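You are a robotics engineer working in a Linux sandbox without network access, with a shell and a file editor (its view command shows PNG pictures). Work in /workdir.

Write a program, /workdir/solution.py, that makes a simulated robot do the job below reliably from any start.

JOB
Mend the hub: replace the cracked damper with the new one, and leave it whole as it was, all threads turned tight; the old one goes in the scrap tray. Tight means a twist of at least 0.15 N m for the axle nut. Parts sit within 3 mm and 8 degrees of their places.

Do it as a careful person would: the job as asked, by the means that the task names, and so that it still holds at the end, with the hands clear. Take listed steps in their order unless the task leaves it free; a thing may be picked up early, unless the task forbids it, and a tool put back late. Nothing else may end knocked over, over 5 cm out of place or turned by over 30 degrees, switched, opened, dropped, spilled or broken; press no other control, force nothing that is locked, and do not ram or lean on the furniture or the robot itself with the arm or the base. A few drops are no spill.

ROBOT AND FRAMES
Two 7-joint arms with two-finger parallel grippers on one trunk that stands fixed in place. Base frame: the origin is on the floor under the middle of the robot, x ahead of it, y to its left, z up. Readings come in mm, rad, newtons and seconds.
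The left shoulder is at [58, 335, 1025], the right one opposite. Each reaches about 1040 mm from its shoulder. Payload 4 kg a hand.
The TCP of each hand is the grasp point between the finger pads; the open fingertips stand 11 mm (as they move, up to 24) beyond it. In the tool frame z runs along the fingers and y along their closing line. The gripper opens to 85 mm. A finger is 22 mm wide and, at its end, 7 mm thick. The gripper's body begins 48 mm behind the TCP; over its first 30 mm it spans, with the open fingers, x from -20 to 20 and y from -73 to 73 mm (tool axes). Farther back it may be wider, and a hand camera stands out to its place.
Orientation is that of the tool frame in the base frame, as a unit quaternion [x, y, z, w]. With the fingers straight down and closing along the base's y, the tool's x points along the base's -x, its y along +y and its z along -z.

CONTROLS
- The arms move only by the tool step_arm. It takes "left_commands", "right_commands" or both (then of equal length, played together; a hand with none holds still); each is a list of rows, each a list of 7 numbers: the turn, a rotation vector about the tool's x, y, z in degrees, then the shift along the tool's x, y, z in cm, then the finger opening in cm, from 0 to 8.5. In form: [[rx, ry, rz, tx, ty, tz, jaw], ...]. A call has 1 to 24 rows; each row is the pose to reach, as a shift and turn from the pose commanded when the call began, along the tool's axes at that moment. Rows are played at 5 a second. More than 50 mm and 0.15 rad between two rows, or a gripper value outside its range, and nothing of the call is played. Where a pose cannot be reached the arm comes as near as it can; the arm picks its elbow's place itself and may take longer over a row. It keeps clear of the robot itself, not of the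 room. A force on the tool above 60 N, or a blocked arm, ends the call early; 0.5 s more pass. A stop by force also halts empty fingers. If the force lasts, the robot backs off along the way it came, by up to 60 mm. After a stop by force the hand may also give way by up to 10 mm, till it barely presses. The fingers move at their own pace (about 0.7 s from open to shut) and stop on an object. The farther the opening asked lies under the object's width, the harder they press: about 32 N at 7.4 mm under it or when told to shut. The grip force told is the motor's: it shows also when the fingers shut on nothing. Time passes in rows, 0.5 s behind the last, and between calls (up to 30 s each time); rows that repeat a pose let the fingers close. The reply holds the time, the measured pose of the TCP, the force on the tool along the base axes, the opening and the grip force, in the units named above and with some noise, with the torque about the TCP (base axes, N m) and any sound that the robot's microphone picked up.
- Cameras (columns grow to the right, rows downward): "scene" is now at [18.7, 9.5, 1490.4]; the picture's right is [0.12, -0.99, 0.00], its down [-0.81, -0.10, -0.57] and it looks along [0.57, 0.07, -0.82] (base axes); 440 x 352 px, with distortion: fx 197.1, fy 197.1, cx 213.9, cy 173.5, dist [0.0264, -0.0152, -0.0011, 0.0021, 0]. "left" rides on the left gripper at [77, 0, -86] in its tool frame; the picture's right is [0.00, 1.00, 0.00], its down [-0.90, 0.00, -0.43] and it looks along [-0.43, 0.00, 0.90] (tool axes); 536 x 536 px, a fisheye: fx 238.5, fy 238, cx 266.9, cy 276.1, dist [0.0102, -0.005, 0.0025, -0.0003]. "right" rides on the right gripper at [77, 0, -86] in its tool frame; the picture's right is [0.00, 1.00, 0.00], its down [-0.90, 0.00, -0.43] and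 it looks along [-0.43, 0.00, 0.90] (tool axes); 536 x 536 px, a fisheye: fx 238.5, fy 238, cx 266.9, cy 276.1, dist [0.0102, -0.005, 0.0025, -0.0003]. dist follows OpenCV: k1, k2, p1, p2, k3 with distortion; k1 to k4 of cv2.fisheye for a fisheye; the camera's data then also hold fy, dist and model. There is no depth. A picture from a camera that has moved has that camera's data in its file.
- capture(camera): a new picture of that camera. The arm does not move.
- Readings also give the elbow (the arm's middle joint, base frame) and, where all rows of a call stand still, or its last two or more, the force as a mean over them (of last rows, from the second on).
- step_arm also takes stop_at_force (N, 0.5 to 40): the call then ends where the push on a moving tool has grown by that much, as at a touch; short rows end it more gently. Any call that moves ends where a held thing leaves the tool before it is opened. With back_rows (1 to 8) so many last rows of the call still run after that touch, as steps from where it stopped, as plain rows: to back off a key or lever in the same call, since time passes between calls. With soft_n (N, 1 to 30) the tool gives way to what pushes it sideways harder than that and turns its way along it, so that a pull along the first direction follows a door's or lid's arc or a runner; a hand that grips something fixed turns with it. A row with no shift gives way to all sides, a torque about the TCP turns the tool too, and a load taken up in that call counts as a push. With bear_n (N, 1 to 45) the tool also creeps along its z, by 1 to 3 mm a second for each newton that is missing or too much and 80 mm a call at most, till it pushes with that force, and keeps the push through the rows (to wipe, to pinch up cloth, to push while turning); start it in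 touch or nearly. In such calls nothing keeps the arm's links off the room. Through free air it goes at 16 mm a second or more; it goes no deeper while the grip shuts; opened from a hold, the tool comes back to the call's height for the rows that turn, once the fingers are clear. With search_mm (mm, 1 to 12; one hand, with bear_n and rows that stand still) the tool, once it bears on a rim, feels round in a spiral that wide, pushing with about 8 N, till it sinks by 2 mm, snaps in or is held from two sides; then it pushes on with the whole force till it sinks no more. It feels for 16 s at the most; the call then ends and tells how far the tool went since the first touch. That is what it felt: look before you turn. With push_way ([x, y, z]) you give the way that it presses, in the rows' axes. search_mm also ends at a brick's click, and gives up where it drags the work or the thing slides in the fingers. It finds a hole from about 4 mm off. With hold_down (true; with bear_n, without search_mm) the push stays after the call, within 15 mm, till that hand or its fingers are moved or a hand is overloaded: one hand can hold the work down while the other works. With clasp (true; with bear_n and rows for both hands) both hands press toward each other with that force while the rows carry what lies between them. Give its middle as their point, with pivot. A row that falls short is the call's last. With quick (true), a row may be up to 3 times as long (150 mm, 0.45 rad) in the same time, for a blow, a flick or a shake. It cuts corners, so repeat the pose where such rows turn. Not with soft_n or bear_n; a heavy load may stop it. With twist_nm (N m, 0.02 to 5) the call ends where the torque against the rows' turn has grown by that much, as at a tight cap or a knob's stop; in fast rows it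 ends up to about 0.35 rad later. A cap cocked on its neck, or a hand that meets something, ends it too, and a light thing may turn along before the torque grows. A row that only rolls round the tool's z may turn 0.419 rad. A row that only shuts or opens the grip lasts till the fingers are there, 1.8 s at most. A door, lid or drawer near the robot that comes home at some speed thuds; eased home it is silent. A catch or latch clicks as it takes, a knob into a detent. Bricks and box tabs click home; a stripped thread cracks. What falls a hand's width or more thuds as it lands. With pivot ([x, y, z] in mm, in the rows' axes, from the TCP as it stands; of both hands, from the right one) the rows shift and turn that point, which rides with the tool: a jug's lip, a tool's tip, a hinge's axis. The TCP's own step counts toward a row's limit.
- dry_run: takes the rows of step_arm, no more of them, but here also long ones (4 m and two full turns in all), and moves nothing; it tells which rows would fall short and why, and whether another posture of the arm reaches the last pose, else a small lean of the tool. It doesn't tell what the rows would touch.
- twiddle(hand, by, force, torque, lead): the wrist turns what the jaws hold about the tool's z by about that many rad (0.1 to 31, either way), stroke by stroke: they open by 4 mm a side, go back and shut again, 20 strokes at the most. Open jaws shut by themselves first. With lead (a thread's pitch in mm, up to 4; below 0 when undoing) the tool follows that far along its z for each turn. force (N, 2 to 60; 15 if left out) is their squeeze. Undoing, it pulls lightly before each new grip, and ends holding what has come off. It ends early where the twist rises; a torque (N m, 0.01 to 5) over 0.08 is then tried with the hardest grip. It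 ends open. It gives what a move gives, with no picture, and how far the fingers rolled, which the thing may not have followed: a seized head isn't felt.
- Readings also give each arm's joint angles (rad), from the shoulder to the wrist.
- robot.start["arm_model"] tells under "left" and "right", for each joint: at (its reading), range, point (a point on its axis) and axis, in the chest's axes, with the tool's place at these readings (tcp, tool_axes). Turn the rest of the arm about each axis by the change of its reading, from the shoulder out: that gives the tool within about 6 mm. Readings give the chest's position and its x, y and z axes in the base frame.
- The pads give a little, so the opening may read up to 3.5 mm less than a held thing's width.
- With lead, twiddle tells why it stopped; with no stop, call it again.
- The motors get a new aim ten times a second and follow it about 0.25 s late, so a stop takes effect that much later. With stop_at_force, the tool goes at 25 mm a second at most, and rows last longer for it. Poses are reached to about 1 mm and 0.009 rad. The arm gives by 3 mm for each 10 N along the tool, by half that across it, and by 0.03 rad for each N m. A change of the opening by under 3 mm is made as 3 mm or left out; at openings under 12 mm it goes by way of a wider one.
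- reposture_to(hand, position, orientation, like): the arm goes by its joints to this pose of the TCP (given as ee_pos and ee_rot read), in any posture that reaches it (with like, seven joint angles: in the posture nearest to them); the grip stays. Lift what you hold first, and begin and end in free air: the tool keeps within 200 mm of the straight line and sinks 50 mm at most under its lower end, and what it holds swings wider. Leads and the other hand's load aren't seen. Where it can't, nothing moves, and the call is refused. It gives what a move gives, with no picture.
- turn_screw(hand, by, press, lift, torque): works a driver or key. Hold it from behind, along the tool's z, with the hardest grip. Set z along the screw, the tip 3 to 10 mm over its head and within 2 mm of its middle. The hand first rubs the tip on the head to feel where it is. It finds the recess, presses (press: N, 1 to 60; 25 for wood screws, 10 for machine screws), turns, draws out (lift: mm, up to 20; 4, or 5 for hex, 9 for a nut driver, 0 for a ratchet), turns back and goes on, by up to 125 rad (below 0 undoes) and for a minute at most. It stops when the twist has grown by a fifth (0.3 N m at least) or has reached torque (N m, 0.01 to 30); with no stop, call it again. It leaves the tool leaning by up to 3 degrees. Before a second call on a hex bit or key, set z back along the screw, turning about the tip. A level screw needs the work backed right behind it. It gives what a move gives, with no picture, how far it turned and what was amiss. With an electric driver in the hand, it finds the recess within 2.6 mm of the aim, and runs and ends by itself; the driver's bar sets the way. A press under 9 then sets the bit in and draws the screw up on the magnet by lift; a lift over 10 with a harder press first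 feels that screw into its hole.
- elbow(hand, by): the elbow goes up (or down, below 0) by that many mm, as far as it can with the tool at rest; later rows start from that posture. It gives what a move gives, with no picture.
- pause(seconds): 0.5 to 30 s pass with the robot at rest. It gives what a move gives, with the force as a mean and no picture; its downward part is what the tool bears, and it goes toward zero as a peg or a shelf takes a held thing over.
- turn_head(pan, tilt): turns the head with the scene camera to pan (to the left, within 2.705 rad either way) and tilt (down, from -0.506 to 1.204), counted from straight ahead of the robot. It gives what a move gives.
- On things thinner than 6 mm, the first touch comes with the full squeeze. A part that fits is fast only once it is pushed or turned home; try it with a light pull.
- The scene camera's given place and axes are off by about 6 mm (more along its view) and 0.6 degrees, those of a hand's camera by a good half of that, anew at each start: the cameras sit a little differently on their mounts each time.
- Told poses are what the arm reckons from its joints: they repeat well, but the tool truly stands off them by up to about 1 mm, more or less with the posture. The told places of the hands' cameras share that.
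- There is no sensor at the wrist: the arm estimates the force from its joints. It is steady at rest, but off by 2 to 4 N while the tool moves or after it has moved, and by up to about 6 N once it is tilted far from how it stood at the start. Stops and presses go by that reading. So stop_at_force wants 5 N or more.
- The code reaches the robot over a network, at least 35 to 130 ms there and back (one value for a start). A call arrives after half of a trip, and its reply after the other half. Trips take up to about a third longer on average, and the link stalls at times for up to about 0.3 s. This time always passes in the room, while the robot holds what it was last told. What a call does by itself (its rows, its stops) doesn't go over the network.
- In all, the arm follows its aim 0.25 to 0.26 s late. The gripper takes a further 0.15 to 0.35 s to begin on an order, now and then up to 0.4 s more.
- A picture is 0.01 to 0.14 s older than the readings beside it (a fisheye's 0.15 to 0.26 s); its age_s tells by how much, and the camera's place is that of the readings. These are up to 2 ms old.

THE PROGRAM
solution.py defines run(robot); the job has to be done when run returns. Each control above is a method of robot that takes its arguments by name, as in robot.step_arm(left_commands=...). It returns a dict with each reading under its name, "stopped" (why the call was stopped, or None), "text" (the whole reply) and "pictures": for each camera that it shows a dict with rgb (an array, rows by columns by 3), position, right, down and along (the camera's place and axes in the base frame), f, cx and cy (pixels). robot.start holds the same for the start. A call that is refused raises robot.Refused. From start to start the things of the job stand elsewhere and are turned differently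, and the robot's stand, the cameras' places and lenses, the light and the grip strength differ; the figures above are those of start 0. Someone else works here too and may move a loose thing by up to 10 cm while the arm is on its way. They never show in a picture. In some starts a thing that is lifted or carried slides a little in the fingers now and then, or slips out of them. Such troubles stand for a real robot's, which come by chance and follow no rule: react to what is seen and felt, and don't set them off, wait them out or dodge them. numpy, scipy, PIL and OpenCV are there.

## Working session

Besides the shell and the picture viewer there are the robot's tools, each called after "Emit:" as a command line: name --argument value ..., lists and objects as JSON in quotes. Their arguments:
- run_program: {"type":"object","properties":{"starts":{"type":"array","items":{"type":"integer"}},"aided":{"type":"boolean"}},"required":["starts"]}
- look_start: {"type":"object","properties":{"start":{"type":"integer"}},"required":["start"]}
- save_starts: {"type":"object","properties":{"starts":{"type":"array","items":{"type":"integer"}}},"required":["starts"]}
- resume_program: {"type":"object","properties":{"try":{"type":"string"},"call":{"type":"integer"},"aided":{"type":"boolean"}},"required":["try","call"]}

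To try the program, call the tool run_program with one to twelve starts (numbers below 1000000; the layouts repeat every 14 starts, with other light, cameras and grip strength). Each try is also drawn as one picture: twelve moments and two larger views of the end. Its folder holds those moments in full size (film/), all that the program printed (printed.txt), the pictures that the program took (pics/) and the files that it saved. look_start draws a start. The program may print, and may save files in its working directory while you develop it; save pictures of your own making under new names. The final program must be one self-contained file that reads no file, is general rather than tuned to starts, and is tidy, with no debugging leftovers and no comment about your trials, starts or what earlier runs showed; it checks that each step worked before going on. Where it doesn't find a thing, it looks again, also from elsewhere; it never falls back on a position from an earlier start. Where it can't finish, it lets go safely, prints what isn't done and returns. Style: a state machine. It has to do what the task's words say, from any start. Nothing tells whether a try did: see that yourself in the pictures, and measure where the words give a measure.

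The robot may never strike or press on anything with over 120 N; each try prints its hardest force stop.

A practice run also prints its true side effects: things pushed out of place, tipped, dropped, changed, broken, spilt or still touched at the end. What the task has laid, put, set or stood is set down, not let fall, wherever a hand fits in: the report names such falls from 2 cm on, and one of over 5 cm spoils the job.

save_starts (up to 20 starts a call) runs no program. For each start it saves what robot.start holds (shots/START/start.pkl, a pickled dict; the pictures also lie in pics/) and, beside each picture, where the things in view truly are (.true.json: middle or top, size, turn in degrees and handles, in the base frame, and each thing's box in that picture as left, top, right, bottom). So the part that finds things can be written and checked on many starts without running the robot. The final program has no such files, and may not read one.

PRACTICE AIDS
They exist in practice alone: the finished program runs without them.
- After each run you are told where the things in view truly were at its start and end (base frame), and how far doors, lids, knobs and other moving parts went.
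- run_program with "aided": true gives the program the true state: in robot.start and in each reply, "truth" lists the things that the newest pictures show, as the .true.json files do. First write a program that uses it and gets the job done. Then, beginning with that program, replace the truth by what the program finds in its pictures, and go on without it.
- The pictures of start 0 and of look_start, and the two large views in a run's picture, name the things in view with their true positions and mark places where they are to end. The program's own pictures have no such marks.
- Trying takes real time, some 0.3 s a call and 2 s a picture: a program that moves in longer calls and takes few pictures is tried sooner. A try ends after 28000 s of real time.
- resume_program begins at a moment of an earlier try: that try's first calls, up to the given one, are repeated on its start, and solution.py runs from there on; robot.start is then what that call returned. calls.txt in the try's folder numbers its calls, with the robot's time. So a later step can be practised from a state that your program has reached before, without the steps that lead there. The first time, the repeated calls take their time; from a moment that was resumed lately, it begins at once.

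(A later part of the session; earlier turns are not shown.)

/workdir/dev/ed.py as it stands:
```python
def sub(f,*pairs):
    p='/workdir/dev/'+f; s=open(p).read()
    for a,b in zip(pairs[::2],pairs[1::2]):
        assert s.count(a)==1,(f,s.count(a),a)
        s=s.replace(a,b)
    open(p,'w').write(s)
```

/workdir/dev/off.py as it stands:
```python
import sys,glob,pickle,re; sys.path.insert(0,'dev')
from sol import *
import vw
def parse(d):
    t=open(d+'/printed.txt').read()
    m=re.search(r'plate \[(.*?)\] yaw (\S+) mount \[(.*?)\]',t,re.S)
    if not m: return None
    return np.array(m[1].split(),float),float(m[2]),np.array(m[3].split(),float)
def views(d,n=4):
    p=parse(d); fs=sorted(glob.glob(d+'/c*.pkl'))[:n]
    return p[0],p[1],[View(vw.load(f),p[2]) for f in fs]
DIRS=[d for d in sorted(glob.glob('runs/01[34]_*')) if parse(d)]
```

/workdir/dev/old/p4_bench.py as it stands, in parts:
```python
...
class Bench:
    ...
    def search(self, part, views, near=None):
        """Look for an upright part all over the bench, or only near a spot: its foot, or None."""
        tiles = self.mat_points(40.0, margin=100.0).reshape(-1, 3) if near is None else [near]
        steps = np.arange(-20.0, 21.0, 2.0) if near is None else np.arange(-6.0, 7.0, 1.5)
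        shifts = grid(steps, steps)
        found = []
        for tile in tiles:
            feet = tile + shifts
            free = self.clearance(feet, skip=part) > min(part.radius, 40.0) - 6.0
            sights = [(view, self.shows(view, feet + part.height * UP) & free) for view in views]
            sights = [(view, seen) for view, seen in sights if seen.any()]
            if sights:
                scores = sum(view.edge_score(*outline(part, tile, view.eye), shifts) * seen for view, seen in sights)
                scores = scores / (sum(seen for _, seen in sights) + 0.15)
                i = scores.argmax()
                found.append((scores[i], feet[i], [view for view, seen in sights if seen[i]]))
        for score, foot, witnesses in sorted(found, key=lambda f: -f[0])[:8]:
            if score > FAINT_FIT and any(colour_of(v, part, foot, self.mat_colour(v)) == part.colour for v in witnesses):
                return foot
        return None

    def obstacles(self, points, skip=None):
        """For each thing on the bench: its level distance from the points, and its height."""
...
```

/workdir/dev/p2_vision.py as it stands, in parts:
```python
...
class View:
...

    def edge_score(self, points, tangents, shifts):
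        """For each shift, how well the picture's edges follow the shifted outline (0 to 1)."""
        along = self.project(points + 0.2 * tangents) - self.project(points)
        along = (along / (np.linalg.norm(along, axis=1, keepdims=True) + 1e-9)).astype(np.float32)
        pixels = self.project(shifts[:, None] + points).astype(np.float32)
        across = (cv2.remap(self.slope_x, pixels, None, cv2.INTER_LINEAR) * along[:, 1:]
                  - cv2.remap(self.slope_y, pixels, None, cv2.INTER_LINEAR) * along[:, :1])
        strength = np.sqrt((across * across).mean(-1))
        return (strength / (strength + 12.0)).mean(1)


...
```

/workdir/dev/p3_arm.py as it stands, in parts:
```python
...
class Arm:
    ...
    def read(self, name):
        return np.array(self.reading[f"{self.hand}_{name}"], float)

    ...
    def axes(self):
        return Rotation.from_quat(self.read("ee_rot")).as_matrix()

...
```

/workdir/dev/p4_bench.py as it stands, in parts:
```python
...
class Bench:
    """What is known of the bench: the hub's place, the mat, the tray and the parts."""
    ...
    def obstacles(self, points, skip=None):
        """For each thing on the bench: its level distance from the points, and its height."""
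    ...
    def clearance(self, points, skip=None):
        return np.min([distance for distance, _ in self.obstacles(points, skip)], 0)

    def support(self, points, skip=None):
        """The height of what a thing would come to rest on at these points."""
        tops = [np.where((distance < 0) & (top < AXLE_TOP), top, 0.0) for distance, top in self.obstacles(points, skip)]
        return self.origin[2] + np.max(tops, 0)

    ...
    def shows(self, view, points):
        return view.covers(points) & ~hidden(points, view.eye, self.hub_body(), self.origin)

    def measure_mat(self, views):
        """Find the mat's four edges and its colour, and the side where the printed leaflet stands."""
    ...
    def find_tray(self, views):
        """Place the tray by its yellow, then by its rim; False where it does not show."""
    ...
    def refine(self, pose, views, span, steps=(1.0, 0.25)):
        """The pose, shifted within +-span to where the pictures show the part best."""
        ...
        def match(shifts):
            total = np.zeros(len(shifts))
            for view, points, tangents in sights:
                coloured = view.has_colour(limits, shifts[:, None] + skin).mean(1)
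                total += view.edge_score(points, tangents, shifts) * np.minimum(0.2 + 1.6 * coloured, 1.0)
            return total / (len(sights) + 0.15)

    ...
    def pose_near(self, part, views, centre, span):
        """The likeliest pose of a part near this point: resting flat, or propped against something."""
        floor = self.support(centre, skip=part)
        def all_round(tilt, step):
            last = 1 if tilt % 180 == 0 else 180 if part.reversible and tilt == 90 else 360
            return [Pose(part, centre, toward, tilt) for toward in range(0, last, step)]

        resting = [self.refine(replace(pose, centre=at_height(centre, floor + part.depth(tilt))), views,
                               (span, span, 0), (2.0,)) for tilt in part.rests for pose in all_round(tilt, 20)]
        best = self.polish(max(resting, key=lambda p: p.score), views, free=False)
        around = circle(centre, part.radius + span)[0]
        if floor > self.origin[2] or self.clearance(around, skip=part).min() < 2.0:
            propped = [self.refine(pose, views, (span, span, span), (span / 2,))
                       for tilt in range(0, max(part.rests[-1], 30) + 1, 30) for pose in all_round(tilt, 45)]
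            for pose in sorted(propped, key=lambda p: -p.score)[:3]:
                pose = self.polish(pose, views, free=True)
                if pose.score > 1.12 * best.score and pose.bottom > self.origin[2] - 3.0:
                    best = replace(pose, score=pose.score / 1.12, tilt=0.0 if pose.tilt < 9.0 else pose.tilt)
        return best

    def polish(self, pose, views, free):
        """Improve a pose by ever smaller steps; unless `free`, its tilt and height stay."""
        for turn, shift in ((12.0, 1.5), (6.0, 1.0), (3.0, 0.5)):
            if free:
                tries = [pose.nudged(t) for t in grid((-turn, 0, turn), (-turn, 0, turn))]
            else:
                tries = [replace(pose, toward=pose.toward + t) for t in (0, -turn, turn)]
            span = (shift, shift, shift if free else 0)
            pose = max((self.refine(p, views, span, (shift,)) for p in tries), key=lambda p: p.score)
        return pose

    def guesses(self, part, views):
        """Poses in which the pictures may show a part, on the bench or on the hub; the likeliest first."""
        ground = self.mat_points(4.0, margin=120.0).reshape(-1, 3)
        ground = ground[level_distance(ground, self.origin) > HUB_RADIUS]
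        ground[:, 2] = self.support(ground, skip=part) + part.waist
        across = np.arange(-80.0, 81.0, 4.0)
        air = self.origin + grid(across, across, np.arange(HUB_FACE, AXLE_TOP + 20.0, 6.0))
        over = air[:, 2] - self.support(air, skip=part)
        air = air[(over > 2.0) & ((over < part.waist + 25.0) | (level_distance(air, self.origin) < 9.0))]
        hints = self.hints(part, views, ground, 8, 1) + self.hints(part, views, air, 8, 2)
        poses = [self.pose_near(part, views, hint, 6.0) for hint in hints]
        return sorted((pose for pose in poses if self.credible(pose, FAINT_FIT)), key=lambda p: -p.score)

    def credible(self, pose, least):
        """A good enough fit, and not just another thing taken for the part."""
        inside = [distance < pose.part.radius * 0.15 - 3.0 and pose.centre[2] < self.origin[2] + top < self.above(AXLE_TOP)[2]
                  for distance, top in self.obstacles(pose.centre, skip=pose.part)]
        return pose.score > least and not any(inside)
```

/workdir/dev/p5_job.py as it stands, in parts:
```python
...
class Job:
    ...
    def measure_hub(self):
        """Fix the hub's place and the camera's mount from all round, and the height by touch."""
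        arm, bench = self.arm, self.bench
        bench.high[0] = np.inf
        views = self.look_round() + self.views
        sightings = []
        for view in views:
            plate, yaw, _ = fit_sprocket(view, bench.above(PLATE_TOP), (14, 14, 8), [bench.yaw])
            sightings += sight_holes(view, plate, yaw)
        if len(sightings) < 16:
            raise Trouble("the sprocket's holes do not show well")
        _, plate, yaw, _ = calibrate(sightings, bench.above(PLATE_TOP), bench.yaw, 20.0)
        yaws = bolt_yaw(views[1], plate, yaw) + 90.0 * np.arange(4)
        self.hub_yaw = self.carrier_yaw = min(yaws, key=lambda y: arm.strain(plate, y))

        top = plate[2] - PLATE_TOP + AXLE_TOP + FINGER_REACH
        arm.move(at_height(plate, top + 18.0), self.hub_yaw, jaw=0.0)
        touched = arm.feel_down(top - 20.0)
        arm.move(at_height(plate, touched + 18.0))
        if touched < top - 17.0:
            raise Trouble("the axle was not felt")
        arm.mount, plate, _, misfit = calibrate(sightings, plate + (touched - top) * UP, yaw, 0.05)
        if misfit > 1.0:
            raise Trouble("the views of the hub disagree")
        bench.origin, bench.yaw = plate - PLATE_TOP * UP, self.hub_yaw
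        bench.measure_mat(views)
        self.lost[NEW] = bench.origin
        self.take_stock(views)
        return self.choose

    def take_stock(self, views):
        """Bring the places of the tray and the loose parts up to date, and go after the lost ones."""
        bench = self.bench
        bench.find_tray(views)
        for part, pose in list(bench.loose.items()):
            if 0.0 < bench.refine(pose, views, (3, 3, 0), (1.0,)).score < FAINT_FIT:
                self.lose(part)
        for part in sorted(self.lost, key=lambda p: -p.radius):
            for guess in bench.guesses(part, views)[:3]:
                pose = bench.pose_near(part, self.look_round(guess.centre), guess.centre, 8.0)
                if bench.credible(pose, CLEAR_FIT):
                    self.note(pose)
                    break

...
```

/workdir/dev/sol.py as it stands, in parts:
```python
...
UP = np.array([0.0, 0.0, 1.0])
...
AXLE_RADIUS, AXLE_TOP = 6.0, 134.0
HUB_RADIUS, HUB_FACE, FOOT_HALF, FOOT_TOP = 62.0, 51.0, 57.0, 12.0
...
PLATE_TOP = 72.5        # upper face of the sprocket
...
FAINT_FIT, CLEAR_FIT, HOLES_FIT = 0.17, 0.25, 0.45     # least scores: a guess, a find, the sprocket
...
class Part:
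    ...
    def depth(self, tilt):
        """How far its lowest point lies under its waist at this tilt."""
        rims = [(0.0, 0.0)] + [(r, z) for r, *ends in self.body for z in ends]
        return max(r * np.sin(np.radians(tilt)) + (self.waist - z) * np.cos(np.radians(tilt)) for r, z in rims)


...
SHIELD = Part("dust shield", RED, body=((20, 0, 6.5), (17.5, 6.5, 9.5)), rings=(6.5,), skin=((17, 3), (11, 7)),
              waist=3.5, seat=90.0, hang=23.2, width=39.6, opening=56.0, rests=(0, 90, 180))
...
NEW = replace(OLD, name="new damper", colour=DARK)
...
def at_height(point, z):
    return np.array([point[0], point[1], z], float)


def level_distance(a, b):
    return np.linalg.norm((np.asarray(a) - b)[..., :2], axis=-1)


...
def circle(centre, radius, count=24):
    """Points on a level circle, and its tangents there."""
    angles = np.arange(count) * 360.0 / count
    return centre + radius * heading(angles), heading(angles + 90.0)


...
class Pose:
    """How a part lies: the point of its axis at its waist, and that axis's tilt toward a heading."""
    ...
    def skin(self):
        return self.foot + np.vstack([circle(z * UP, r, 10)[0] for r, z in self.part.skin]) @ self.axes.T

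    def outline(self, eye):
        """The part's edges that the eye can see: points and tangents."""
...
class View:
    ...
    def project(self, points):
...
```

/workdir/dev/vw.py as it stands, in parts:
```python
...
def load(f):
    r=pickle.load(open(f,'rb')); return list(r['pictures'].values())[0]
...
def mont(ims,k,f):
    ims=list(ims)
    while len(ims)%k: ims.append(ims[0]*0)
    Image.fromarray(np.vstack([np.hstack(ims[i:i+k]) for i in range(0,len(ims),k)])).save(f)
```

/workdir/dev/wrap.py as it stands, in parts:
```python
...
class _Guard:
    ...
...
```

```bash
            bare = np.percentile(view.sharpness(ground) * view.covers(ground), 98.5) < 9.0
        if bare and self.set_down(spot):
            return self.choose
        self.shunned.append((spot, 10.0))
        return self.survey

    def fetch(self):
        """Look closely at a part that stands upright, and pick it up in the working grip."""
        arm, bench, part = self.arm, self.bench, self.part
        foot = bench.loose[part].foot
        tcp = foot + part.hang * UP
        on_axle = level_distance(foot, bench.origin) < 4.0
        period = 360.0 if part is CARRIER or on_axle else 60.0 if part is NUT else 15.0
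        yaws = (self.hub_yaw if on_axle else self.grip_yaw.get(part, self.hub_yaw)) + np.arange(0.0, 360.0, period)
        yaw = self.roomiest_yaw(tcp, yaws, part.opening, part)
        cramped = not on_axle and bench.hand_clearance(tcp, hand_axes(yaw), part.opening, part) < 0.0
        if cramped or arm.spare_reach(tcp + 25.0 * UP) < 0.0:
            return self.rescue
        self.travel(arm.within_reach(tcp + LOOK_HEIGHT * UP), yaw, part.opening)
        pose = self.see_standing(part, foot, 12.0)
        if pose is None:
            self.lose(part)
            return self.choose
        self.note(pose)
        if level_distance(pose.foot, foot) > 6.0:
            return self.fetch
        if part is CARRIER:
            arm.move(yaw=arm.yaw + wrap(pose.toward - arm.yaw, 90.0))
        foot = at_height(bench.origin, foot[2]) if on_axle else pose.foot
        self.grasp(part, foot + part.hang * UP, foot[2] + part.height)
        return self.choose

    def rescue(self):
        """Pick up a part that is tipped over, hemmed in or far off, with the hand leaning as needed."""
        arm, part = self.arm, self.part
        pose = self.bench.loose[part]
        tcp, yaw, lean = self.awkward_grip(pose)
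        self.travel(tcp + 25.0 * UP + max(0.0, min(35.0, arm.spare_reach(tcp + 25.0 * UP, yaw, lean))) * UP,
                    yaw, part.opening, lean)
        self.askew = (pose, tcp, yaw, lean)
        self.grasp(part, tcp, pose.centre[2] + min(part.radius, 20.0))
        return self.choose

    def stand_up(self):
        """Set a part that is held askew down on the mat, as nearly upright as the hand can lean."""
        arm, bench, part = self.arm, self.bench, self.held
        pose, gripped, yaw, lean = self.askew
        final, tilt = self.righting(pose, yaw, lean)
        offset = (gripped - pose.centre) @ hand_axes(yaw, lean)
        tips = (offset + hand_shape(part.width)[0]) @ hand_axes(0.0, final).T
        height = max(part.depth(tilt), -tips[:, 2].min())
        options = []
        for spot, gap, inset in list(zip(*bench.free_spots(part, self.room_for_carrier(part))))[::7]:
            if arm.spare_reach(spot + (PLATE_TOP + part.hang) * UP) > 0:
                inward = bearing(arm.shoulder - spot)
                for swing in (-90.0, -60.0, 60.0, 90.0) if abs(final) > 30.0 else (-90.0, -45.0, 0.0, 45.0, 90.0):
                    tcp = spot + height * UP + hand_axes(inward + swing, final) @ offset
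                    roomy = min(bench.hand_clearance(tcp, hand_axes(inward + swing, final), part.opening, part), 20.0)
                    spare = arm.spare_reach(at_height(tcp, self.travel_height()), inward + swing, final)
                    merit = roomy + 0.3 * min(gap, 30.0) + 0.3 * min(inset, 50.0) - 0.03 * abs(spare - 170.0)
                    options += [(merit, tcp, inward + swing)] if roomy > 2.0 and spare > 0 else []
        if not options:
            self.shunned = []
            raise Trouble(f"there is no room to stand the {part.name} up")
        _, tcp, yaw = max(options, key=lambda option: option[0])
        self.travel(tcp + 35.0 * UP, yaw, lean=final)
        if arm.feel_down(tcp[2] - 3.0) > tcp[2] + 14.0:
            self.shunned.append((tcp, 25.0))
            raise Trouble(f"the {part.name} met something above the mat")
        self.let_go()
        return self.choose

    def scrap(self):
        """Stand the cracked damper in the middle of the tray."""
        arm, bench = self.arm, self.bench
        middle, along = bench.tray
        tcp = middle + (TRAY_FLOOR + OLD.hang) * UP
        yaw = self.roomiest_yaw(tcp, along + 90.0 * np.arange(4), OLD.opening, None)
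        self.travel(arm.within_reach(tcp + (LOOK_HEIGHT + 20.0) * UP), yaw)
        if not (bench.tray_floor_shows(arm.look(clear=-0.06)) and self.set_down(middle + TRAY_FLOOR * UP)):
            bench.tray = None
        return self.choose

    def fit(self):
        """Lower the held part onto the axle, or into the pocket, till it is home."""
        arm, bench, part = self.arm, self.bench, self.held
        seat = bench.seat(part) + (THREAD_PITCH * THREAD_TURNS if part is NUT else 0.0) * UP
        mouth = bench.origin[2] + {NEW: HUB_FACE, CARRIER: AXLE_TOP - 14.0}.get(part, AXLE_TOP)
        self.travel(at_height(seat, self.travel_height()), self.seat_yaw(part))
        self.misfit = True
        offset, turn = self.see_carrier_held() if part is CARRIER else (np.zeros(3), 0.0)
        tcp = seat + part.hang * UP - frame(turn) @ offset
        entry = mouth + tcp[2] - seat[2]
        arm.move(at_height(tcp, min(arm.aim[2], entry + 16.0)), arm.yaw + turn, step=20.0)
        z = arm.feel_down(entry - 6.0)
        if z > entry - 3.0:
            z = arm.feel_for_hole()
        if tcp[2] + 22.0 < z < entry - 3.0:
            arm.feel_down(tcp[2] + 20.0, step=4.0)
        z = arm.feel_down(tcp[2] - 4.0)
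        if part is CARRIER and tcp[2] + 8.0 < z < tcp[2] + 22.0:
            arm.wiggle()
            z = arm.feel_down(tcp[2] - 4.0)
        if z > tcp[2] + (5.0 if part is NUT else 8.0):
            raise Trouble(f"the {part.name} stopped {z - tcp[2]:.0f} mm short of its seat")
        if part is not NUT:
            self.let_go()
            return self.feel_seat
        self.held, self.misfit, self.nut_turns = None, False, THREAD_TURNS
        bench.fitted.add(NUT)
        return self.choose

    def see_carrier_held(self):
        """The carrier's offset in the fingers, and the turn that brings its pins over the dampers."""
        arm = self.arm
        plate = arm.position + (CARRIER_PLATE - CARRIER.hang) * UP
        yaws = arm.yaw + np.arange(-21.0, 22.0, 3.0)
        seen, yaw, score = fit_sprocket(arm.look(), plate, (8, 8, 8), yaws, facing=arm.yaw + 180.0)
        if score < CLEAR_FIT:
            raise Trouble("the sprocket does not show in the fingers")
        return seen - plate, wrap(self.carrier_yaw - yaw, 90.0)

    def feel_seat(self):
        """Touch the top of the part just fitted, to feel that it is there and fully down."""
        arm, part = self.arm, self.part
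        top = self.bench.seat(part)[2] + part.height + FINGER_REACH
        arm.move(at_height(arm.aim, top + 11.0), step=10.0)
        arm.set_jaws(2 * AXLE_RADIUS + 5.0)
        proud = arm.feel_down(top - 5.0) - top
        arm.move(at_height(arm.aim, top + 11.0))
        if abs(proud) > 2.0:
            raise Trouble(f"the {part.name} is felt {proud:+.0f} mm off its seat")
        del self.lost[part]
        self.bench.fitted.add(part)
        return self.choose

    def tighten(self):
        """Run the nut down; it is tight when the twist rises after the thread's full length."""
        for _ in range(4):
            self.reach_nut()
            stop, turns = self.arm.twiddle(1, NUT_TORQUE)
            self.nut_turns -= turns
            if "torque" in stop:
                self.nut_tight = self.nut_turns < 1.0
                return self.choose if self.nut_tight else self.undo_nut
        self.bench.fitted.discard(NUT)
        self.lost[NUT] = self.bench.origin
        raise Trouble("the nut turns without getting tight")

    def check(self):
        """Let go of the nut, and see once more that the cracked damper is in the tray."""
        self.arm.set_jaws(NUT.opening)
        self.take_stock(self.look_round())
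        self.finished = not self.lost and self.bench.in_tray(self.bench.loose[OLD])
        return None if self.finished else self.choose

    def recover(self):
        """After a trouble: free the fingers, get clear, and doubt the part that was being handled."""
        arm = self.arm
        if self.bench is None or self.bench.white is None:
            return self.look_elsewhere
        if self.held and not arm.gripping:
            self.let_go()
        if not self.held and self.part:
            self.askew = None
            arm.set_jaws(max(self.part.opening, arm.width))
            self.lose(self.part)
        self.rise()
        return self.choose

    def leave(self):
        """Set down what is still held, take the hand away and say how things stand."""
        for step in (self.unload, self.rise, lambda: self.stand_aside(self.arm)) if self.bench else ():
            try:
                step()
            except Trouble as trouble:
                print(f"leaving: {trouble}")
        if self.finished:
            print("The hub is mended.")
            return
        fitted = self.bench.fitted if self.bench else {OLD, *STACK}
        undone = [f"the {part.name} is not fitted" for part in (NEW, *STACK) if part not in fitted]
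        undone += ["the nut is not tightened"] * (not self.nut_tight)
        undone += ["the cracked damper has not been seen in the tray at the end"]
        print(f"Not done: {'; '.join(undone)}.")

    def unload(self):
        for _ in range(3):
            if self.held and self.arm.gripping:
                (self.stand_up if self.askew else self.park)()
        if not (self.held and self.arm.gripping):
            self.arm.set_jaws(max(self.arm.width, NUT.opening))


def run(robot):
    Job(robot).run()
E
cat > dev/wrap.py <<'E'


# ======== test wrapper
import pickle as _pk, time as _tm, builtins as _bi, traceback as _tb
DROPS=@DROPS@
_log=None
def _L(*a): _bi.print(*a,file=_log,flush=True)
def print(*a): _L('PRINT',*a); _bi.print(*[str(x)[:150] for x in a])
def _fmt(x):
    if isinstance(x,Pose): return f"<{x.part.name} {np.round(x.centre,1)} to {x.toward:.0f} tilt {x.tilt:.0f} s {x.score:.2f}>"
    if isinstance(x,Part): return x.name
    if isinstance(x,np.ndarray): return str(np.round(x,3 if x.size==6 else 1)) if x.size<7 else '[..]'
    if isinstance(x,float): return f'{x:.2f}'
    if isinstance(x,(list,tuple)): return '('+', '.join(_fmt(y) for y in x[:5])+')'
    if isinstance(x,View): return 'V'
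    return str(x)[:40]
class _Guard:
    def __init__(s,r,calls=1100,secs=1500):
        s._r=r; s._n=0; s._max=calls; s._t=_tm.time()+secs; s.start=r.start; s.Refused=r.Refused; s._last={}; s.job=None
        s.rng=np.random.default_rng(int(r.start['pictures']['scene']['rgb'].sum())+DROPS); s.drops=0; s.next=s.rng.integers(1,4); s.lifts=0
    def inject(s,kw):
        j=s.job; key=j.arm.hand+'_commands'
        if not DROPS or s.drops>=4 or not j.held or j.askew or key not in kw or len(kw)>1: return None
        if s.state not in ('park','fit','scrap') or s.lifts<s.next: return None
        rows=kw[key]; P=[j.arm.aim+j.arm.aim_axes@(10*np.array(r[3:6])) for r in rows]
        if np.linalg.norm((P[-1]-P[0])[:2])<40: return None
        d=level_distance(np.array(P),j.bench.origin); want=s.rng.uniform(15,110) if j.held is not CARRIER else s.rng.uniform(110,200)
        i=int(np.argmin(abs(d-want))); rows=[list(r) for r in rows[:i+1]]; rows.append(rows[-1][:6]+[j.held.opening/10])
        s.drops+=1; s.next=s.lifts+s.rng.integers(2,4); _L('INJECT',j.held.name,np.round(d[i])); _bi.print('inject',j.held.name,round(d[i]))
        return {key:rows}
    def __getattr__(s,k):
        f=getattr(s._r,k)
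        def g(**kw):
            s._n+=1
            if s._n>s._max or _tm.time()>s._t: raise SystemExit('watchdog')
            inj=s.inject(kw) if k=='step_arm' else None
            r=f(**(inj or kw))
            if inj: r=dict(r,stopped='the held thing left the tool (injected)')
            if k=='capture':
                b=s.job.bench
                _pk.dump(dict(r,state=s._last,mount=s.job.arm.mount,bench=b and dict(vars(b),fitted=[p.name for p in b.fitted],loose={p.name:(q.centre,q.toward,q.tilt) for p,q in b.loose.items()}),lost=[p.name for p in s.job.lost],held=s.job.held and s.job.held.name),open(f'c{s._n:03d}.pkl','wb'))
                _L(s._n,'capture',[(t['name'],t['centre'],t['yaw'],t['tilt']) for t in r.get('truth',[]) if 'centre' in t and any(n in t['name'] for n in ('damper','axle','shield','carrier','tray'))])
            else:
                s._last={a:b for a,b in r.items() if a!='pictures'}
                h=kw.get('hand') or ('left' if 'left_commands' in kw else 'right')
                ex=[t[:110] for t in r['text'].split('\n') if not t.startswith(('left_','right_','clock','chest','head','left joints allow','right joints allow'))]
                if h+'_ee_pos' in r: _L(s._n,k,h,r['clock'],r[h+'_ee_pos'],'F',r[h+'_force'],'Tz',r[h+'_wrist_torque'][2],'w',r[h+'_gripper_width'],r[h+'_grip_force'],'j',np.round(r[h+'_joint angles'][2:],2).tolist(),'el',r[h+'_elbow'][2],ex)
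            return r
        return g
_run=run
def run(robot):
    global _log
    _log=open('log.txt','w'); g=_Guard(robot); t=_tm.time(); seq=[]
    def state(f,n):
        def w(self):
            g.job=self; g.state=n; _L('==',n,self.part.name if self.part else '',g._n)
            if n in('survey','rescue'): seq.append(n)
            return f(self)
        w.__name__=n; return w
    for n in 'find_hub look_elsewhere measure_hub survey find_cracked undo_nut take_off park fetch rescue stand_up scrap fit feel_seat tighten check recover leave'.split(): setattr(Job,n,state(getattr(Job,n),n))
    def trace(c,n,args=True):
        f=getattr(c,n) if c else globals()[n]
        def w(*a,**k):
            t0=_tm.process_time(); r=f(*a,**k)
            if n=='lift': g.lifts+=1
            _L('   .',n,_fmt(a[1:]) if args else '','->',_fmt(r),f'{_tm.process_time()-t0:.1f}s'); return r
        setattr(c,n,w) if c else globals().__setitem__(n,w)
    for n in 'see_standing note awkward_grip parking_spot see_carrier_held set_down lift'.split(): trace(Job,n)
    for n in 'guesses find_tray tray_floor_shows'.split(): trace(Bench,n,False)
    for n in 'feel_down feel_for_hole wiggle twiddle'.split(): trace(Arm,n)
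    trace(Bench,'credible'); trace(None,'calibrate',False)
    try: _run(g)
    except Exception: _L(_tb.format_exc()); _bi.print(_tb.format_exc()[-700:])
    _bi.print('calls',g._n,'real',round(_tm.time()-t),'surveys',seq.count('survey'),'rescues',seq.count('rescue'))
E
cat > dev/mk.sh <<'E'
cd /workdir; cat dev/p1_model.py dev/p2_vision.py dev/p3_arm.py dev/p4_bench.py dev/p5_job.py > dev/sol.py
if [ "$1" = final ]; then cp dev/sol.py solution.py; else (cat dev/sol.py; sed "s/@DROPS@/${1:-0}/" dev/wrap.py) > solution.py; fi
python3 -c "import ast;ast.parse(open('solution.py').read())"
E
sh dev/mk.sh; python3 -m pyflakes dev/sol.py 2>&1 | head; wc -l dev/sol.py
```

```text
python3.13: No module named pyflakes
1442 dev/sol.py
```

```bash
cd /workdir; python3 - <<'E'
import sys; sys.path.insert(0,'/workdir/dev')
from ed import sub
sub('p5_job.py','''        bench.high[0] = np.inf
''','')
E
sh dev/mk.sh
cat > dev/t6.py <<'E'
import sys,time; sys.path.insert(0,'dev')
from off import *
def fmt(x): return f"<{np.round(x.centre,1)} to {x.toward:.0f} tilt {x.tilt:.0f} s {x.score:.2f}>"
def truth(f,name):
    r=pickle.load(open(f,'rb')); return [(t['centre'],t['yaw'],t['tilt']) for t in r['truth'] if t['name']==name and 'centre' in t]
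def bench(d):
    plate,yaw,V=views(d); b=Bench(plate-PLATE_TOP*UP,yaw); b.measure_mat(V); b.find_tray(V); return b,V
if __name__=='__main__':
  for d in sorted(glob.glob('runs/017_*')):
    b,V=bench(d); t=time.time(); G=b.guesses(NEW,V)
    fs=sorted(glob.glob(d+'/c*.pkl'))
    print(d,[c for c in truth(fs[0],'damper') if c[0][2]<760],[fmt(g) for g in G[:4]],f'{time.time()-t:.1f}s',np.round(b.white,2))
E
timeout 500 python3 dev/t6.py
```

```text
runs/017_start0 [([526.0, 91.0, 752.0], -132.0, 0)] ['<[344.1 -73.1 753.7] to 91 tilt 90 s 0.51>', '<[527.6  90.9 751.7] to 15 tilt 0 s 0.41>', '<[528.3  89.4 753.7] to 74 tilt 90 s 0.38>', '<[632.1 -10.9 874.7] to 111 tilt 90 s 0.32>'] 6.0s [ 4.81 -0.06 -0.03]
runs/017_start1 [([558.0, 145.0, 752.0], -80.0, 0)] ['<[354.6 121.9 753.6] to 88 tilt 90 s 0.52>', '<[558.6 145.6 751.6] to 9 tilt 0 s 0.49>', '<[338.5 110.3 753.6] to 83 tilt 90 s 0.47>', '<[558.2 147.3 751.6] to 15 tilt 0 s 0.46>'] 6.0s [ 5.06 -0.04 -0.01]
runs/017_start10 [([636.0, -190.0, 752.0], -27.0, 0)] ['<[ 635.6 -189.2  751.7] to 6 tilt 0 s 0.58>', '<[341.  -67.7 753.7] to 94 tilt 90 s 0.55>', '<[348.5 -67.2 753.7] to 91 tilt 90 s 0.54>', '<[ 635.5 -191.1  751.7] to 3 tilt 0 s 0.53>'] 5.5s [ 5.13 -0.06 -0.01]
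runs/017_start11 [([468.0, 411.0, 752.0], 50.0, 0)] ['<[470.2 411.6 751.9] to -9 tilt 0 s 0.52>', '<[221.7 303.3 753.9] to 157 tilt 90 s 0.51>', '<[469.8 409.6 751.9] to -15 tilt 0 s 0.48>', '<[241.5 346.9 753.9] to 157 tilt 90 s 0.39>'] 4.7s [ 4.77 -0.03 -0.  ]
runs/017_start2 [([600.0, -24.0, 752.0], 86.0, 0)] ['<[600.2 -24.6 752.2] to 15 tilt 0 s 0.56>', '<[333.5 200.9 754.2] to 88 tilt 90 s 0.54>', '<[350.5 200.3 754.2] to 88 tilt 90 s 0.53>', '<[602.4 -24.  752.2] to 9 tilt 0 s 0.49>'] 6.2s [ 5.01 -0.    0.05]
runs/017_start3 [([689.0, 7.0, 752.0], -107.0, 0)] ['<[376.7 115.1 754.4] to 120 tilt 90 s 0.58>', '<[686.6   7.9 752.4] to 9 tilt 0 s 0.57>', '<[365.4 164.  754.4] to 103 tilt 90 s 0.55>', '<[686.8   8.8 752.4] to 3 tilt 0 s 0.53>'] 4.8s [ 4.89 -0.01  0.01]
runs/017_start4 [([500.0, -110.0, 752.0], -64.0, 0)] ['<[298.5 -87.6 753.4] to 88 tilt 90 s 0.59>', '<[ 500.2 -108.9  751.4] to -9 tilt 0 s 0.53>', '<[ 500.8 -106.8  751.4] to -9 tilt 0 s 0.46>', '<[317.7  25.8 753.4] to 83 tilt 90 s 0.38>'] 4.3s [ 4.89 -0.07 -0.04]
runs/017_start5 [([520.0, -24.0, 752.0], 35.0, 0)] ['<[ 316.3 -111.6  753.6] to 85 tilt 90 s 0.49>', '<[ 324.1 -112.9  753.6] to 85 tilt 90 s 0.49>', '<[520.9 -24.4 751.6] to 6 tilt 0 s 0.47>', '<[524.7 -23.1 753.6] to 131 tilt 90 s 0.36>'] 5.7s [ 4.86 -0.06 -0.01]
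runs/017_start6 [([518.0, -68.0, 752.0], -170.0, 0)] ['<[518.6 -67.2 752.2] to -15 tilt 0 s 0.54>', '<[514.7 -66.8 752.2] to 3 tilt 0 s 0.42>', '<[519.2 -70.9 752.2] to -3 tilt 0 s 0.38>', '<[433.2 174.2 754.2] to 48 tilt 90 s 0.37>'] 4.9s [ 5.04 -0.05 -0.  ]
runs/017_start7 [([576.0, -25.0, 752.0], -105.0, 0)] ['<[574.8 -24.7 752.1] to 3 tilt 0 s 0.51>', '<[ 392.  -112.4  754.1] to 85 tilt 90 s 0.50>', '<[ 484.4 -343.8  754.1] to 152 tilt 90 s 0.49>', '<[576.  -25.2 754.1] to 142 tilt 90 s 0.42>'] 6.0s [5.08 0.01 0.05]
runs/017_start8 [([680.0, -176.0, 752.0], 65.0, 0)] ['<[293.9 -87.8 754.3] to 88 tilt 90 s 0.63>', '<[ 679.5 -174.2  752.3] to 3 tilt 0 s 0.53>', '<[325.7  -1.5 754.3] to 72 tilt 90 s 0.47>', '<[366.2 170.8 754.3] to 51 tilt 90 s 0.38>'] 4.7s [ 4.89 -0.05  0.03]
runs/017_start9 [([571.0, -177.0, 752.0], -154.0, 0)] ['<[ 569.8 -175.5  752.6] to 3 tilt 0 s 0.61>', '<[339.5 -67.6 754.6] to 91 tilt 90 s 0.56>', '<[ 569.9 -171.4  752.6] to -15 tilt 0 s 0.52>', '<[394.  215.  754.6] to 48 tilt 90 s 0.44>'] 4.9s [ 5.1  -0.02  0.02]
```

```bash
cd /workdir; cat >> dev/t6.py <<'E'
E
cat > dev/dr.py <<'E'
import numpy as np, cv2
def crop(view,pose,half=45,scale=3,shows=None):
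    c=view.project(pose.centre); im=view.picture['rgb']
    M=np.array([[scale,0,-(c[0]-half)*scale],[0,scale,-(c[1]-half)*scale]],float)
    out=cv2.warpAffine(im,M,(2*half*scale,)*2,flags=cv2.INTER_CUBIC).copy()
    for p in view.project(pose.outline(view.eye)[0]):
        q=M@np.r_[p,1]; cv2.circle(out,(int(round(q[0])),int(round(q[1]))),1,(0,255,0),-1)
    cv2.putText(out,f'{pose.score:.2f} t{pose.tilt:.0f}',(4,16),0,0.55,(255,255,0),1)
    return out
E
cat > dev/t7.py <<'E'
from t6 import *
import dr
ims=[]
for d in ['runs/017_start0','runs/017_start1','runs/017_start7','runs/017_start8']:
    b,V=bench(d); G=b.guesses(NEW,V)
    for g in G[:4]:
        v=[v for v in V if b.shows(v,g.centre)] or V
        ims.append(dr.crop(v[0],g))
vw.mont(ims,4,'dev/o.png')
E
timeout 500 python3 dev/t7.py
```

```text
(no output)
```

View /workdir/dev/o.png

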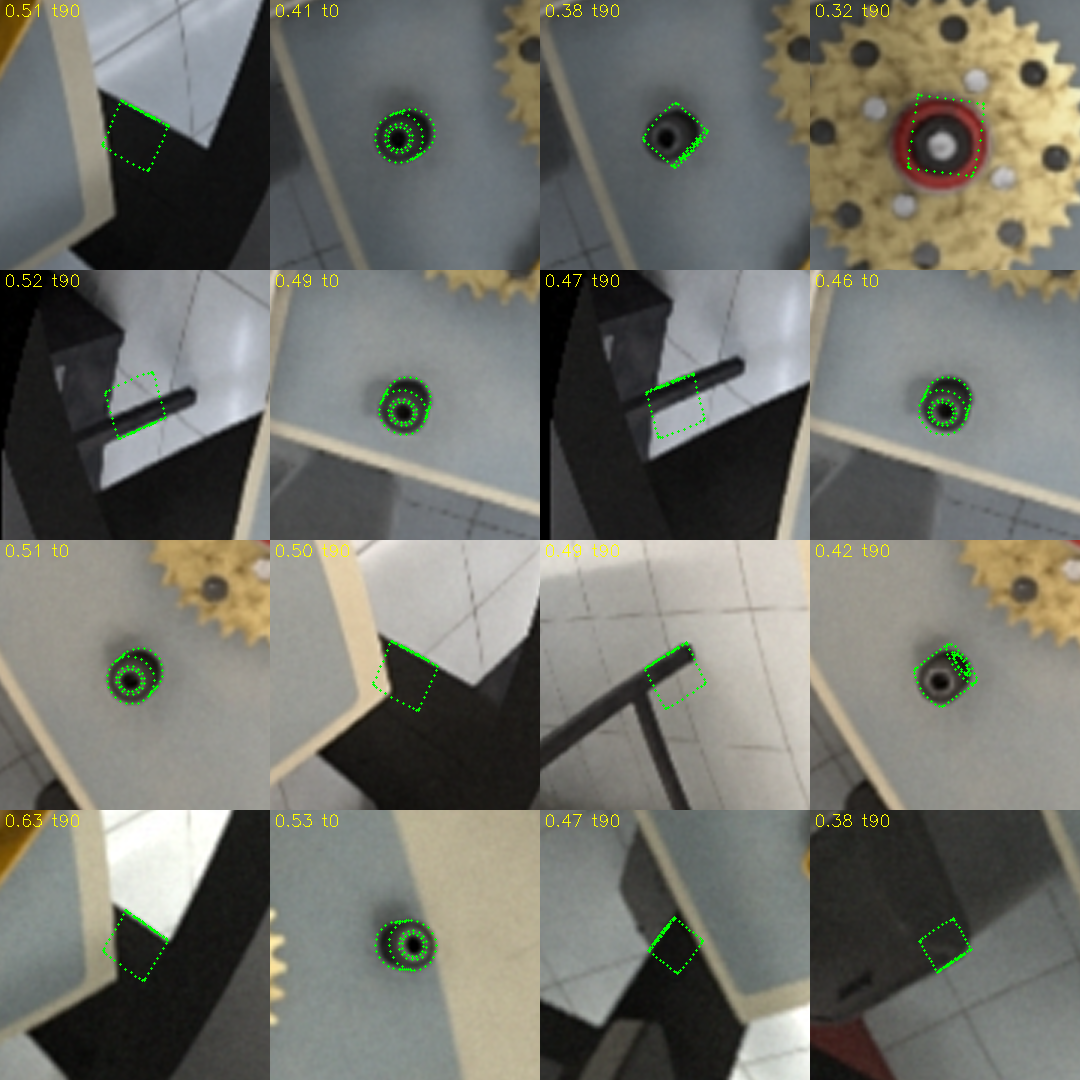

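```bash
cd /workdir; python3 - <<'E'
import sys; sys.path.insert(0,'/workdir/dev')
from ed import sub
sub('p2_vision.py',
'''    def edge_score(self, points, tangents, shifts):
        """For each shift, how well the picture's edges follow the shifted outline (0 to 1)."""
''','''    def edge_strength(self, points, tangents, shifts):
        """For each shift and each point of an outline, how well an edge follows it there (0 to 1)."""
''',
'''        return (strength / (strength + 12.0)).mean(1)
''','''        return strength / (strength + 12.0)

    def edge_score(self, points, tangents, shifts):
        return self.edge_strength(points, tangents, shifts).mean(1)

    def shape_score(self, points, tangents, shifts):
        """A stricter score: lines that fall together count once, and gaps in the outline weigh heavily."""
        pixels = self.project(points)
        weights = 1 / np.exp(-((pixels[:, None] - pixels) ** 2).sum(-1) / 8.0).sum(1)
        return np.exp(np.log(self.edge_strength(points, tangents, shifts) + 0.03) @ (weights / weights.sum())) - 0.03
''')
sub('p4_bench.py','total += view.edge_score(points, tangents, shifts) * np','total += view.shape_score(points, tangents, shifts) * np')
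E
sh dev/mk.sh; timeout 500 python3 dev/t6.py
```

```text
runs/017_start0 [([526.0, 91.0, 752.0], -132.0, 0)] ['<[527.6  90.9 751.7] to 15 tilt 0 s 0.39>', '<[631.6  -8.9 874.7] to 117 tilt 90 s 0.32>', '<[528.8  90.4 753.7] to 139 tilt 90 s 0.31>', '<[528.3  92.4 753.7] to 49 tilt 90 s 0.30>'] 5.4s [ 4.81 -0.06 -0.03]
runs/017_start1 [([558.0, 145.0, 752.0], -80.0, 0)] ['<[558.1 145.6 751.6] to 3 tilt 0 s 0.47>', '<[558.2 147.3 751.6] to 15 tilt 0 s 0.43>', '<[560.1 147.3 751.6] to 3 tilt 0 s 0.39>', '<[335.  104.8 753.6] to 86 tilt 90 s 0.38>'] 5.0s [ 5.06 -0.04 -0.01]
runs/017_start10 [([636.0, -190.0, 752.0], -27.0, 0)] ['<[ 635.6 -189.2  751.7] to 9 tilt 0 s 0.57>', '<[ 636.  -191.1  751.7] to 9 tilt 0 s 0.50>', '<[380.7  54.3 753.7] to 94 tilt 90 s 0.28>', '<[395.7  55.3 753.7] to 126 tilt 90 s 0.26>'] 4.8s [ 5.13 -0.06 -0.01]
runs/017_start11 [([468.0, 411.0, 752.0], 50.0, 0)] ['<[470.2 411.1 751.9] to 6 tilt 0 s 0.50>', '<[469.8 409.6 751.9] to -15 tilt 0 s 0.45>', '<[436.3 595.  841.9] to -54 tilt 78 s 0.21>', '<[222.2 303.8 753.9] to 169 tilt 90 s 0.19>'] 5.9s [ 4.77 -0.03 -0.  ]
runs/017_start2 [([600.0, -24.0, 752.0], 86.0, 0)] ['<[600.2 -24.6 752.2] to 15 tilt 0 s 0.55>', '<[602.4 -25.  752.2] to 6 tilt 0 s 0.45>', '<[667.2  91.6 875.2] to 65 tilt 90 s 0.36>', '<[332.5 202.9 754.2] to 6 tilt 90 s 0.28>'] 6.5s [ 5.01 -0.    0.05]
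runs/017_start3 [([689.0, 7.0, 752.0], -107.0, 0)] ['<[686.6   7.9 752.4] to 9 tilt 0 s 0.56>', '<[404.1  82.6 754.4] to 123 tilt 90 s 0.53>', '<[685.8  10.3 754.4] to 34 tilt 90 s 0.37>', '<[659.4 162.5 875.4] to 154 tilt 90 s 0.36>'] 5.9s [ 4.89 -0.01  0.01]
runs/017_start4 [([500.0, -110.0, 752.0], -64.0, 0)] ['<[ 500.2 -108.9  751.4] to -6 tilt 0 s 0.51>', '<[ 500.8 -106.8  751.4] to 3 tilt 0 s 0.41>', '<[297.5 -89.1 753.4] to 94 tilt 90 s 0.35>', '<[588.8 -46.2 874.4] to 75 tilt 90 s 0.31>'] 5.4s [ 4.89 -0.07 -0.04]
runs/017_start5 [([520.0, -24.0, 752.0], 35.0, 0)] ['<[520.9 -24.4 751.6] to 9 tilt 0 s 0.44>', '<[524.2 -23.1 753.6] to 11 tilt 90 s 0.33>', '<[431.3  29.5 753.6] to 51 tilt 90 s 0.23>', '<[ 317.8 -112.1  753.6] to 97 tilt 90 s 0.20>'] 5.0s [ 4.86 -0.06 -0.01]
runs/017_start6 [([518.0, -68.0, 752.0], -170.0, 0)] ['<[518.6 -67.7 752.2] to -15 tilt 0 s 0.52>', '<[664.1 -51.1 875.2] to -3 tilt 90 s 0.36>', '<[514.7 -66.8 752.2] to -18 tilt 0 s 0.34>', '<[518.7 -70.9 752.2] to 3 tilt 0 s 0.34>'] 4.8s [ 5.04 -0.05 -0.  ]
runs/017_start7 [([576.0, -25.0, 752.0], -105.0, 0)] ['<[574.8 -24.7 752.1] to 6 tilt 0 s 0.49>', '<[576.5 -24.7 752.1] to -15 tilt 0 s 0.45>', '<[576.  -23.7 754.1] to 17 tilt 90 s 0.41>', '<[697.1 -86.9 875.1] to 15 tilt 90 s 0.38>'] 5.5s [5.08 0.01 0.05]
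runs/017_start8 [([680.0, -176.0, 752.0], 65.0, 0)] ['<[ 680.  -174.7  752.3] to 3 tilt 0 s 0.52>', '<[290.4 -88.8 754.3] to 103 tilt 90 s 0.47>', '<[587.9 -46.2 875.3] to 66 tilt 90 s 0.30>', '<[340.1  19.1 754.3] to 85 tilt 90 s 0.24>'] 5.1s [ 4.89 -0.05  0.03]
runs/017_start9 [([571.0, -177.0, 752.0], -154.0, 0)] ['<[ 569.8 -175.5  752.6] to 21 tilt 0 s 0.58>', '<[ 574.9 -168.4  752.6] to -12 tilt 0 s 0.39>', '<[625.2 -15.1 886.6] to 0 tilt 90 s 0.35>', '<[394.5  65.4 754.6] to 80 tilt 90 s 0.31>'] 6.2s [ 5.1  -0.02  0.02]
```

```bash
cd /workdir; python3 - <<'E'
import sys; sys.path.insert(0,'/workdir/dev')
from ed import sub
s=open('/workdir/dev/p4_bench.py').read()
a=s.index('        poses = [self.pose_near(part, views, hint, 6.0) for hint in hints]')
s=s[:a]+'''        found = []
        for pose in sorted((self.pose_near(part, views, hint, 6.0) for hint in hints), key=lambda p: -p.score):
            if pose.score > FAINT_FIT and all(np.linalg.norm(pose.centre - p.centre) > 15.0 for p in found):
                found.append(pose)
        return found

    def possible(self, pose):
        """False if the part would be inside the bench or some other thing, which was then taken for it."""
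        points = pose.skin()
        heights = points[:, 2] - self.origin[2]
        open_below = np.where((heights < HUB_FACE) & (level_distance(points, self.origin) > FOOT_HALF), np.inf, 0.0)
        inside = [(distance + open_below * (top > HUB_FACE) < -1.0) & (heights < top - 2.0)
                  for distance, top in self.obstacles(points, skip=pose.part)]
        return pose.bottom > self.origin[2] - 3.0 and np.any(inside, 0).mean() < 0.12


'''
s=s.replace('''        open_below = np.where((heights < HUB_FACE) & (level_distance(points, self.origin) > FOOT_HALF), np.inf, 0.0)
        inside = [(distance + open_below * (top > HUB_FACE) < -1.0) & (heights < top - 2.0)
                  for distance, top in self.obstacles(points, skip=pose.part)]
''','''        under_rim = (heights < HUB_FACE) & (level_distance(points, self.origin) > FOOT_HALF)
        inside = [(distance < -1.0) & (heights < top - 2.0) & ~(under_rim & (top >= HUB_FACE))
                  for distance, top in self.obstacles(points, skip=pose.part)]
''')
open('/workdir/dev/p4_bench.py','w').write(s)
sub('p4_bench.py',
'''        floor = self.support(centre, skip=part)
        def all_round(tilt, step):
            last = 1 if tilt % 180 == 0 else 180 if part.reversible and tilt == 90 else 360
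            return [Pose(part, centre, toward, tilt) for toward in range(0, last, step)]

        resting = [self.refine(replace(pose, centre=at_height(centre, floor + part.depth(tilt))), views,
                               (span, span, 0), (2.0,)) for tilt in part.rests for pose in all_round(tilt, 20)]
        best = self.polish(max(resting, key=lambda p: p.score), views, free=False)
        around = circle(centre, part.radius + span)[0]
        if floor > self.origin[2] or self.clearance(around, skip=part).min() < 2.0:
            propped = [self.refine(pose, views, (span, span, span), (span / 2,))
                       for tilt in range(0, max(part.rests[-1], 30) + 1, 30) for pose in all_round(tilt, 45)]
            for pose in sorted(propped, key=lambda p: -p.score)[:3]:
                pose = self.polish(pose, views, free=True)
                if pose.score > 1.12 * best.score and pose.bottom > self.origin[2] - 3.0:
                    best = replace(pose, score=pose.score / 1.12, tilt=0.0 if pose.tilt < 9.0 else pose.tilt)
        return best
''','''        def all_round(point, tilt, step):
            last = 1 if tilt % 180 == 0 else 180 if part.reversible and tilt == 90 else 360
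            return [Pose(part, point, toward, tilt) for toward in range(0, last, step)]

        floor, poses = self.support(centre, skip=part), [Pose(part, centre)]
        for tilt in part.rests:
            tries = [self.refine(pose, views, (span, span, 0), (2.0,))
                     for pose in all_round(at_height(centre, floor + part.depth(tilt)), tilt, 20)]
            poses.append(self.polish(max(tries, key=lambda p: p.score), views, free=False))
        if self.clearance(centre, skip=part) < part.radius + span:
            tries = [self.refine(pose, views, (span, span, span), (span / 2,))
                     for tilt in range(0, max(part.rests[-1], 30) + 1, 30) for pose in all_round(centre, tilt, 45)]
            for pose in sorted(tries, key=lambda p: -p.score)[:3]:
                pose = self.polish(pose, views, free=True)
                poses.append(replace(pose, score=0.9 * pose.score, tilt=pose.tilt if pose.tilt > 9.0 else 0.0))
        return max(poses, key=lambda p: p.score if self.possible(p) else -p.score)
''',
'''                tries = [replace(pose, toward=pose.toward + t) for t in (0, -turn, turn)]
''','''                tries = [replace(pose, toward=pose.toward + t) for t in ((0, -turn, turn) if pose.tilt % 180 else (0,))]
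''')
sub('p5_job.py','if bench.credible(pose, CLEAR_FIT):','if pose.score > CLEAR_FIT:')
sub('wrap.py',"trace(Bench,'credible'); ","")
sub('wrap.py',"""    trace(None,'calibrate',False)
""","""    trace(None,'calibrate',False)
    _pn=Bench.pose_near
    def pn(self,part,views,centre,span):
        r=_pn(self,part,views,centre,span)
        if span>7: _L('   . second look',_fmt(r))
        return r
    Bench.pose_near=pn
""")
E
sh dev/mk.sh; timeout 500 python3 dev/t6.py | cut -c1-260
```

```text
runs/017_start0 [([526.0, 91.0, 752.0], -132.0, 0)] ['<[527.6  90.9 751.7] to 0 tilt 0 s 0.39>', '<[401.1  62.7 753.7] to 108 tilt 90 s 0.22>', '<[347.6 -73.6 753.7] to 106 tilt 90 s 0.20>', '<[679.6  20.1 835.7] to 132 tilt 90 s 0.20>'] 5.4s [ 4.81 -0.06 -0.0
runs/017_start1 [([558.0, 145.0, 752.0], -80.0, 0)] ['<[558.6 145.6 751.6] to 0 tilt 0 s 0.47>', '<[335.  104.8 753.6] to 86 tilt 90 s 0.38>', '<[660.5  19.  885.6] to 143 tilt 90 s 0.31>', '<[309.3 106.1 753.6] to 77 tilt 90 s 0.29>'] 5.4s [ 5.06 -0.04 -0.01]
runs/017_start10 [([636.0, -190.0, 752.0], -27.0, 0)] ['<[ 635.6 -189.2  751.7] to 0 tilt 0 s 0.57>', '<[626.8 -18.  885.7] to 0 tilt 90 s 0.30>', '<[380.7  54.3 753.7] to 94 tilt 90 s 0.28>', '<[343.  -68.2 753.7] to 109 tilt 90 s 0.24>'] 5.3s [ 5.13 -0.06 -0
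runs/017_start11 [([468.0, 411.0, 752.0], 50.0, 0)] ['<[470.2 411.1 751.9] to 0 tilt 0 s 0.50>', '<[222.2 303.8 753.9] to 169 tilt 90 s 0.19>', '<[437.3 595.  853.4] to 131 tilt 90 s 0.19>', '<[189.4 481.6 753.9] to 97 tilt 90 s 0.18>'] 5.3s [ 4.77 -0.03 -0.  
runs/017_start2 [([600.0, -24.0, 752.0], 86.0, 0)] ['<[600.2 -25.1 752.2] to 0 tilt 0 s 0.55>', '<[332.5 202.9 754.2] to 6 tilt 90 s 0.28>', '<[349.5 201.3 754.2] to 80 tilt 90 s 0.26>', '<[315.6 190.6 754.2] to 86 tilt 90 s 0.24>'] 4.8s [ 5.01 -0.    0.05]
runs/017_start3 [([689.0, 7.0, 752.0], -107.0, 0)] ['<[686.6   7.9 752.4] to 0 tilt 0 s 0.55>', '<[404.1  82.6 754.4] to 123 tilt 90 s 0.53>', '<[658.9 163.5 872.4] to 138 tilt 87 s 0.32>', '<[423.5  64.4 754.4] to 117 tilt 90 s 0.28>'] 5.9s [ 4.89 -0.01  0.01
runs/017_start4 [([500.0, -110.0, 752.0], -64.0, 0)] ['<[ 500.2 -108.9  751.4] to 0 tilt 0 s 0.51>', '<[297.5 -89.1 753.4] to 94 tilt 90 s 0.35>', '<[590.8 -44.7 872.4] to 0 tilt 0 s 0.30>', '<[351.4   9.9 753.4] to 100 tilt 90 s 0.24>'] 5.2s [ 4.89 -0.07 -0.0
runs/017_start5 [([520.0, -24.0, 752.0], 35.0, 0)] ['<[520.9 -23.9 751.6] to 0 tilt 0 s 0.44>', '<[628.  -86.8 872.6] to 0 tilt 0 s 0.35>', '<[431.3  29.5 753.6] to 51 tilt 90 s 0.23>', '<[ 317.8 -112.1  753.6] to 97 tilt 90 s 0.20>'] 4.9s [ 4.86 -0.06 -0.01]
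runs/017_start6 [([518.0, -68.0, 752.0], -170.0, 0)] ['<[518.6 -67.7 752.2] to 0 tilt 0 s 0.51>', '<[443.3  32.5 754.2] to 134 tilt 90 s 0.24>', '<[415.5  13.9 754.2] to 46 tilt 90 s 0.22>', '<[457.4  52.4 754.2] to 78 tilt 90 s 0.21>'] 5.3s [ 5.04 -0.05 -0.  
runs/017_start7 [([576.0, -25.0, 752.0], -105.0, 0)] ['<[574.3 -24.7 752.1] to 0 tilt 0 s 0.49>', '<[699.1 -86.9 879.6] to 12 tilt 90 s 0.32>', '<[494.6  26.2 754.1] to 60 tilt 90 s 0.26>', '<[483.6   3.7 754.1] to 123 tilt 90 s 0.23>'] 5.3s [5.08 0.01 0.05]
runs/017_start8 [([680.0, -176.0, 752.0], 65.0, 0)] ['<[ 680.  -174.7  752.3] to 0 tilt 0 s 0.51>', '<[290.4 -88.8 754.3] to 103 tilt 90 s 0.47>', '<[592.4 -52.2 884.3] to 0 tilt 0 s 0.28>', '<[340.1  19.1 754.3] to 85 tilt 90 s 0.24>'] 5.9s [ 4.89 -0.05  0.03
runs/017_start9 [([571.0, -177.0, 752.0], -154.0, 0)] ['<[ 569.8 -175.5  752.6] to 0 tilt 0 s 0.58>', '<[625.2 -15.1 886.6] to 0 tilt 90 s 0.35>', '<[394.5  65.4 754.6] to 80 tilt 90 s 0.31>', '<[375.1  37.5 754.6] to 114 tilt 90 s 0.25>'] 5.7s [ 5.1  -0.02  0
```

```bash
cd /workdir; python3 - <<'E'
import sys; sys.path.insert(0,'/workdir/dev')
from ed import sub
sub('p4_bench.py',
'''        """False if the part would be inside the bench or some other thing, which was then taken for it."""
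        points = pose.skin()
''','''        """False if the part would float or be inside another thing, which was then taken for it."""
        points, bottom = pose.skin(), pose.bottom - self.origin[2]
        threaded = level_distance(pose.centre, self.origin) < 5.0 and abs(pose.axes[2, 2]) > 0.8
        highest = AXLE_TOP - 4.0 if threaded else SHIELD.seat + 2.0
''',
'''        return pose.bottom > self.origin[2] - 3.0 and np.any(inside, 0).mean() < 0.12
''','''        return -3.0 < bottom < highest and np.any(inside, 0).mean() < 0.12
''')
E
sh dev/mk.sh 1
```

```text
(no output)
```

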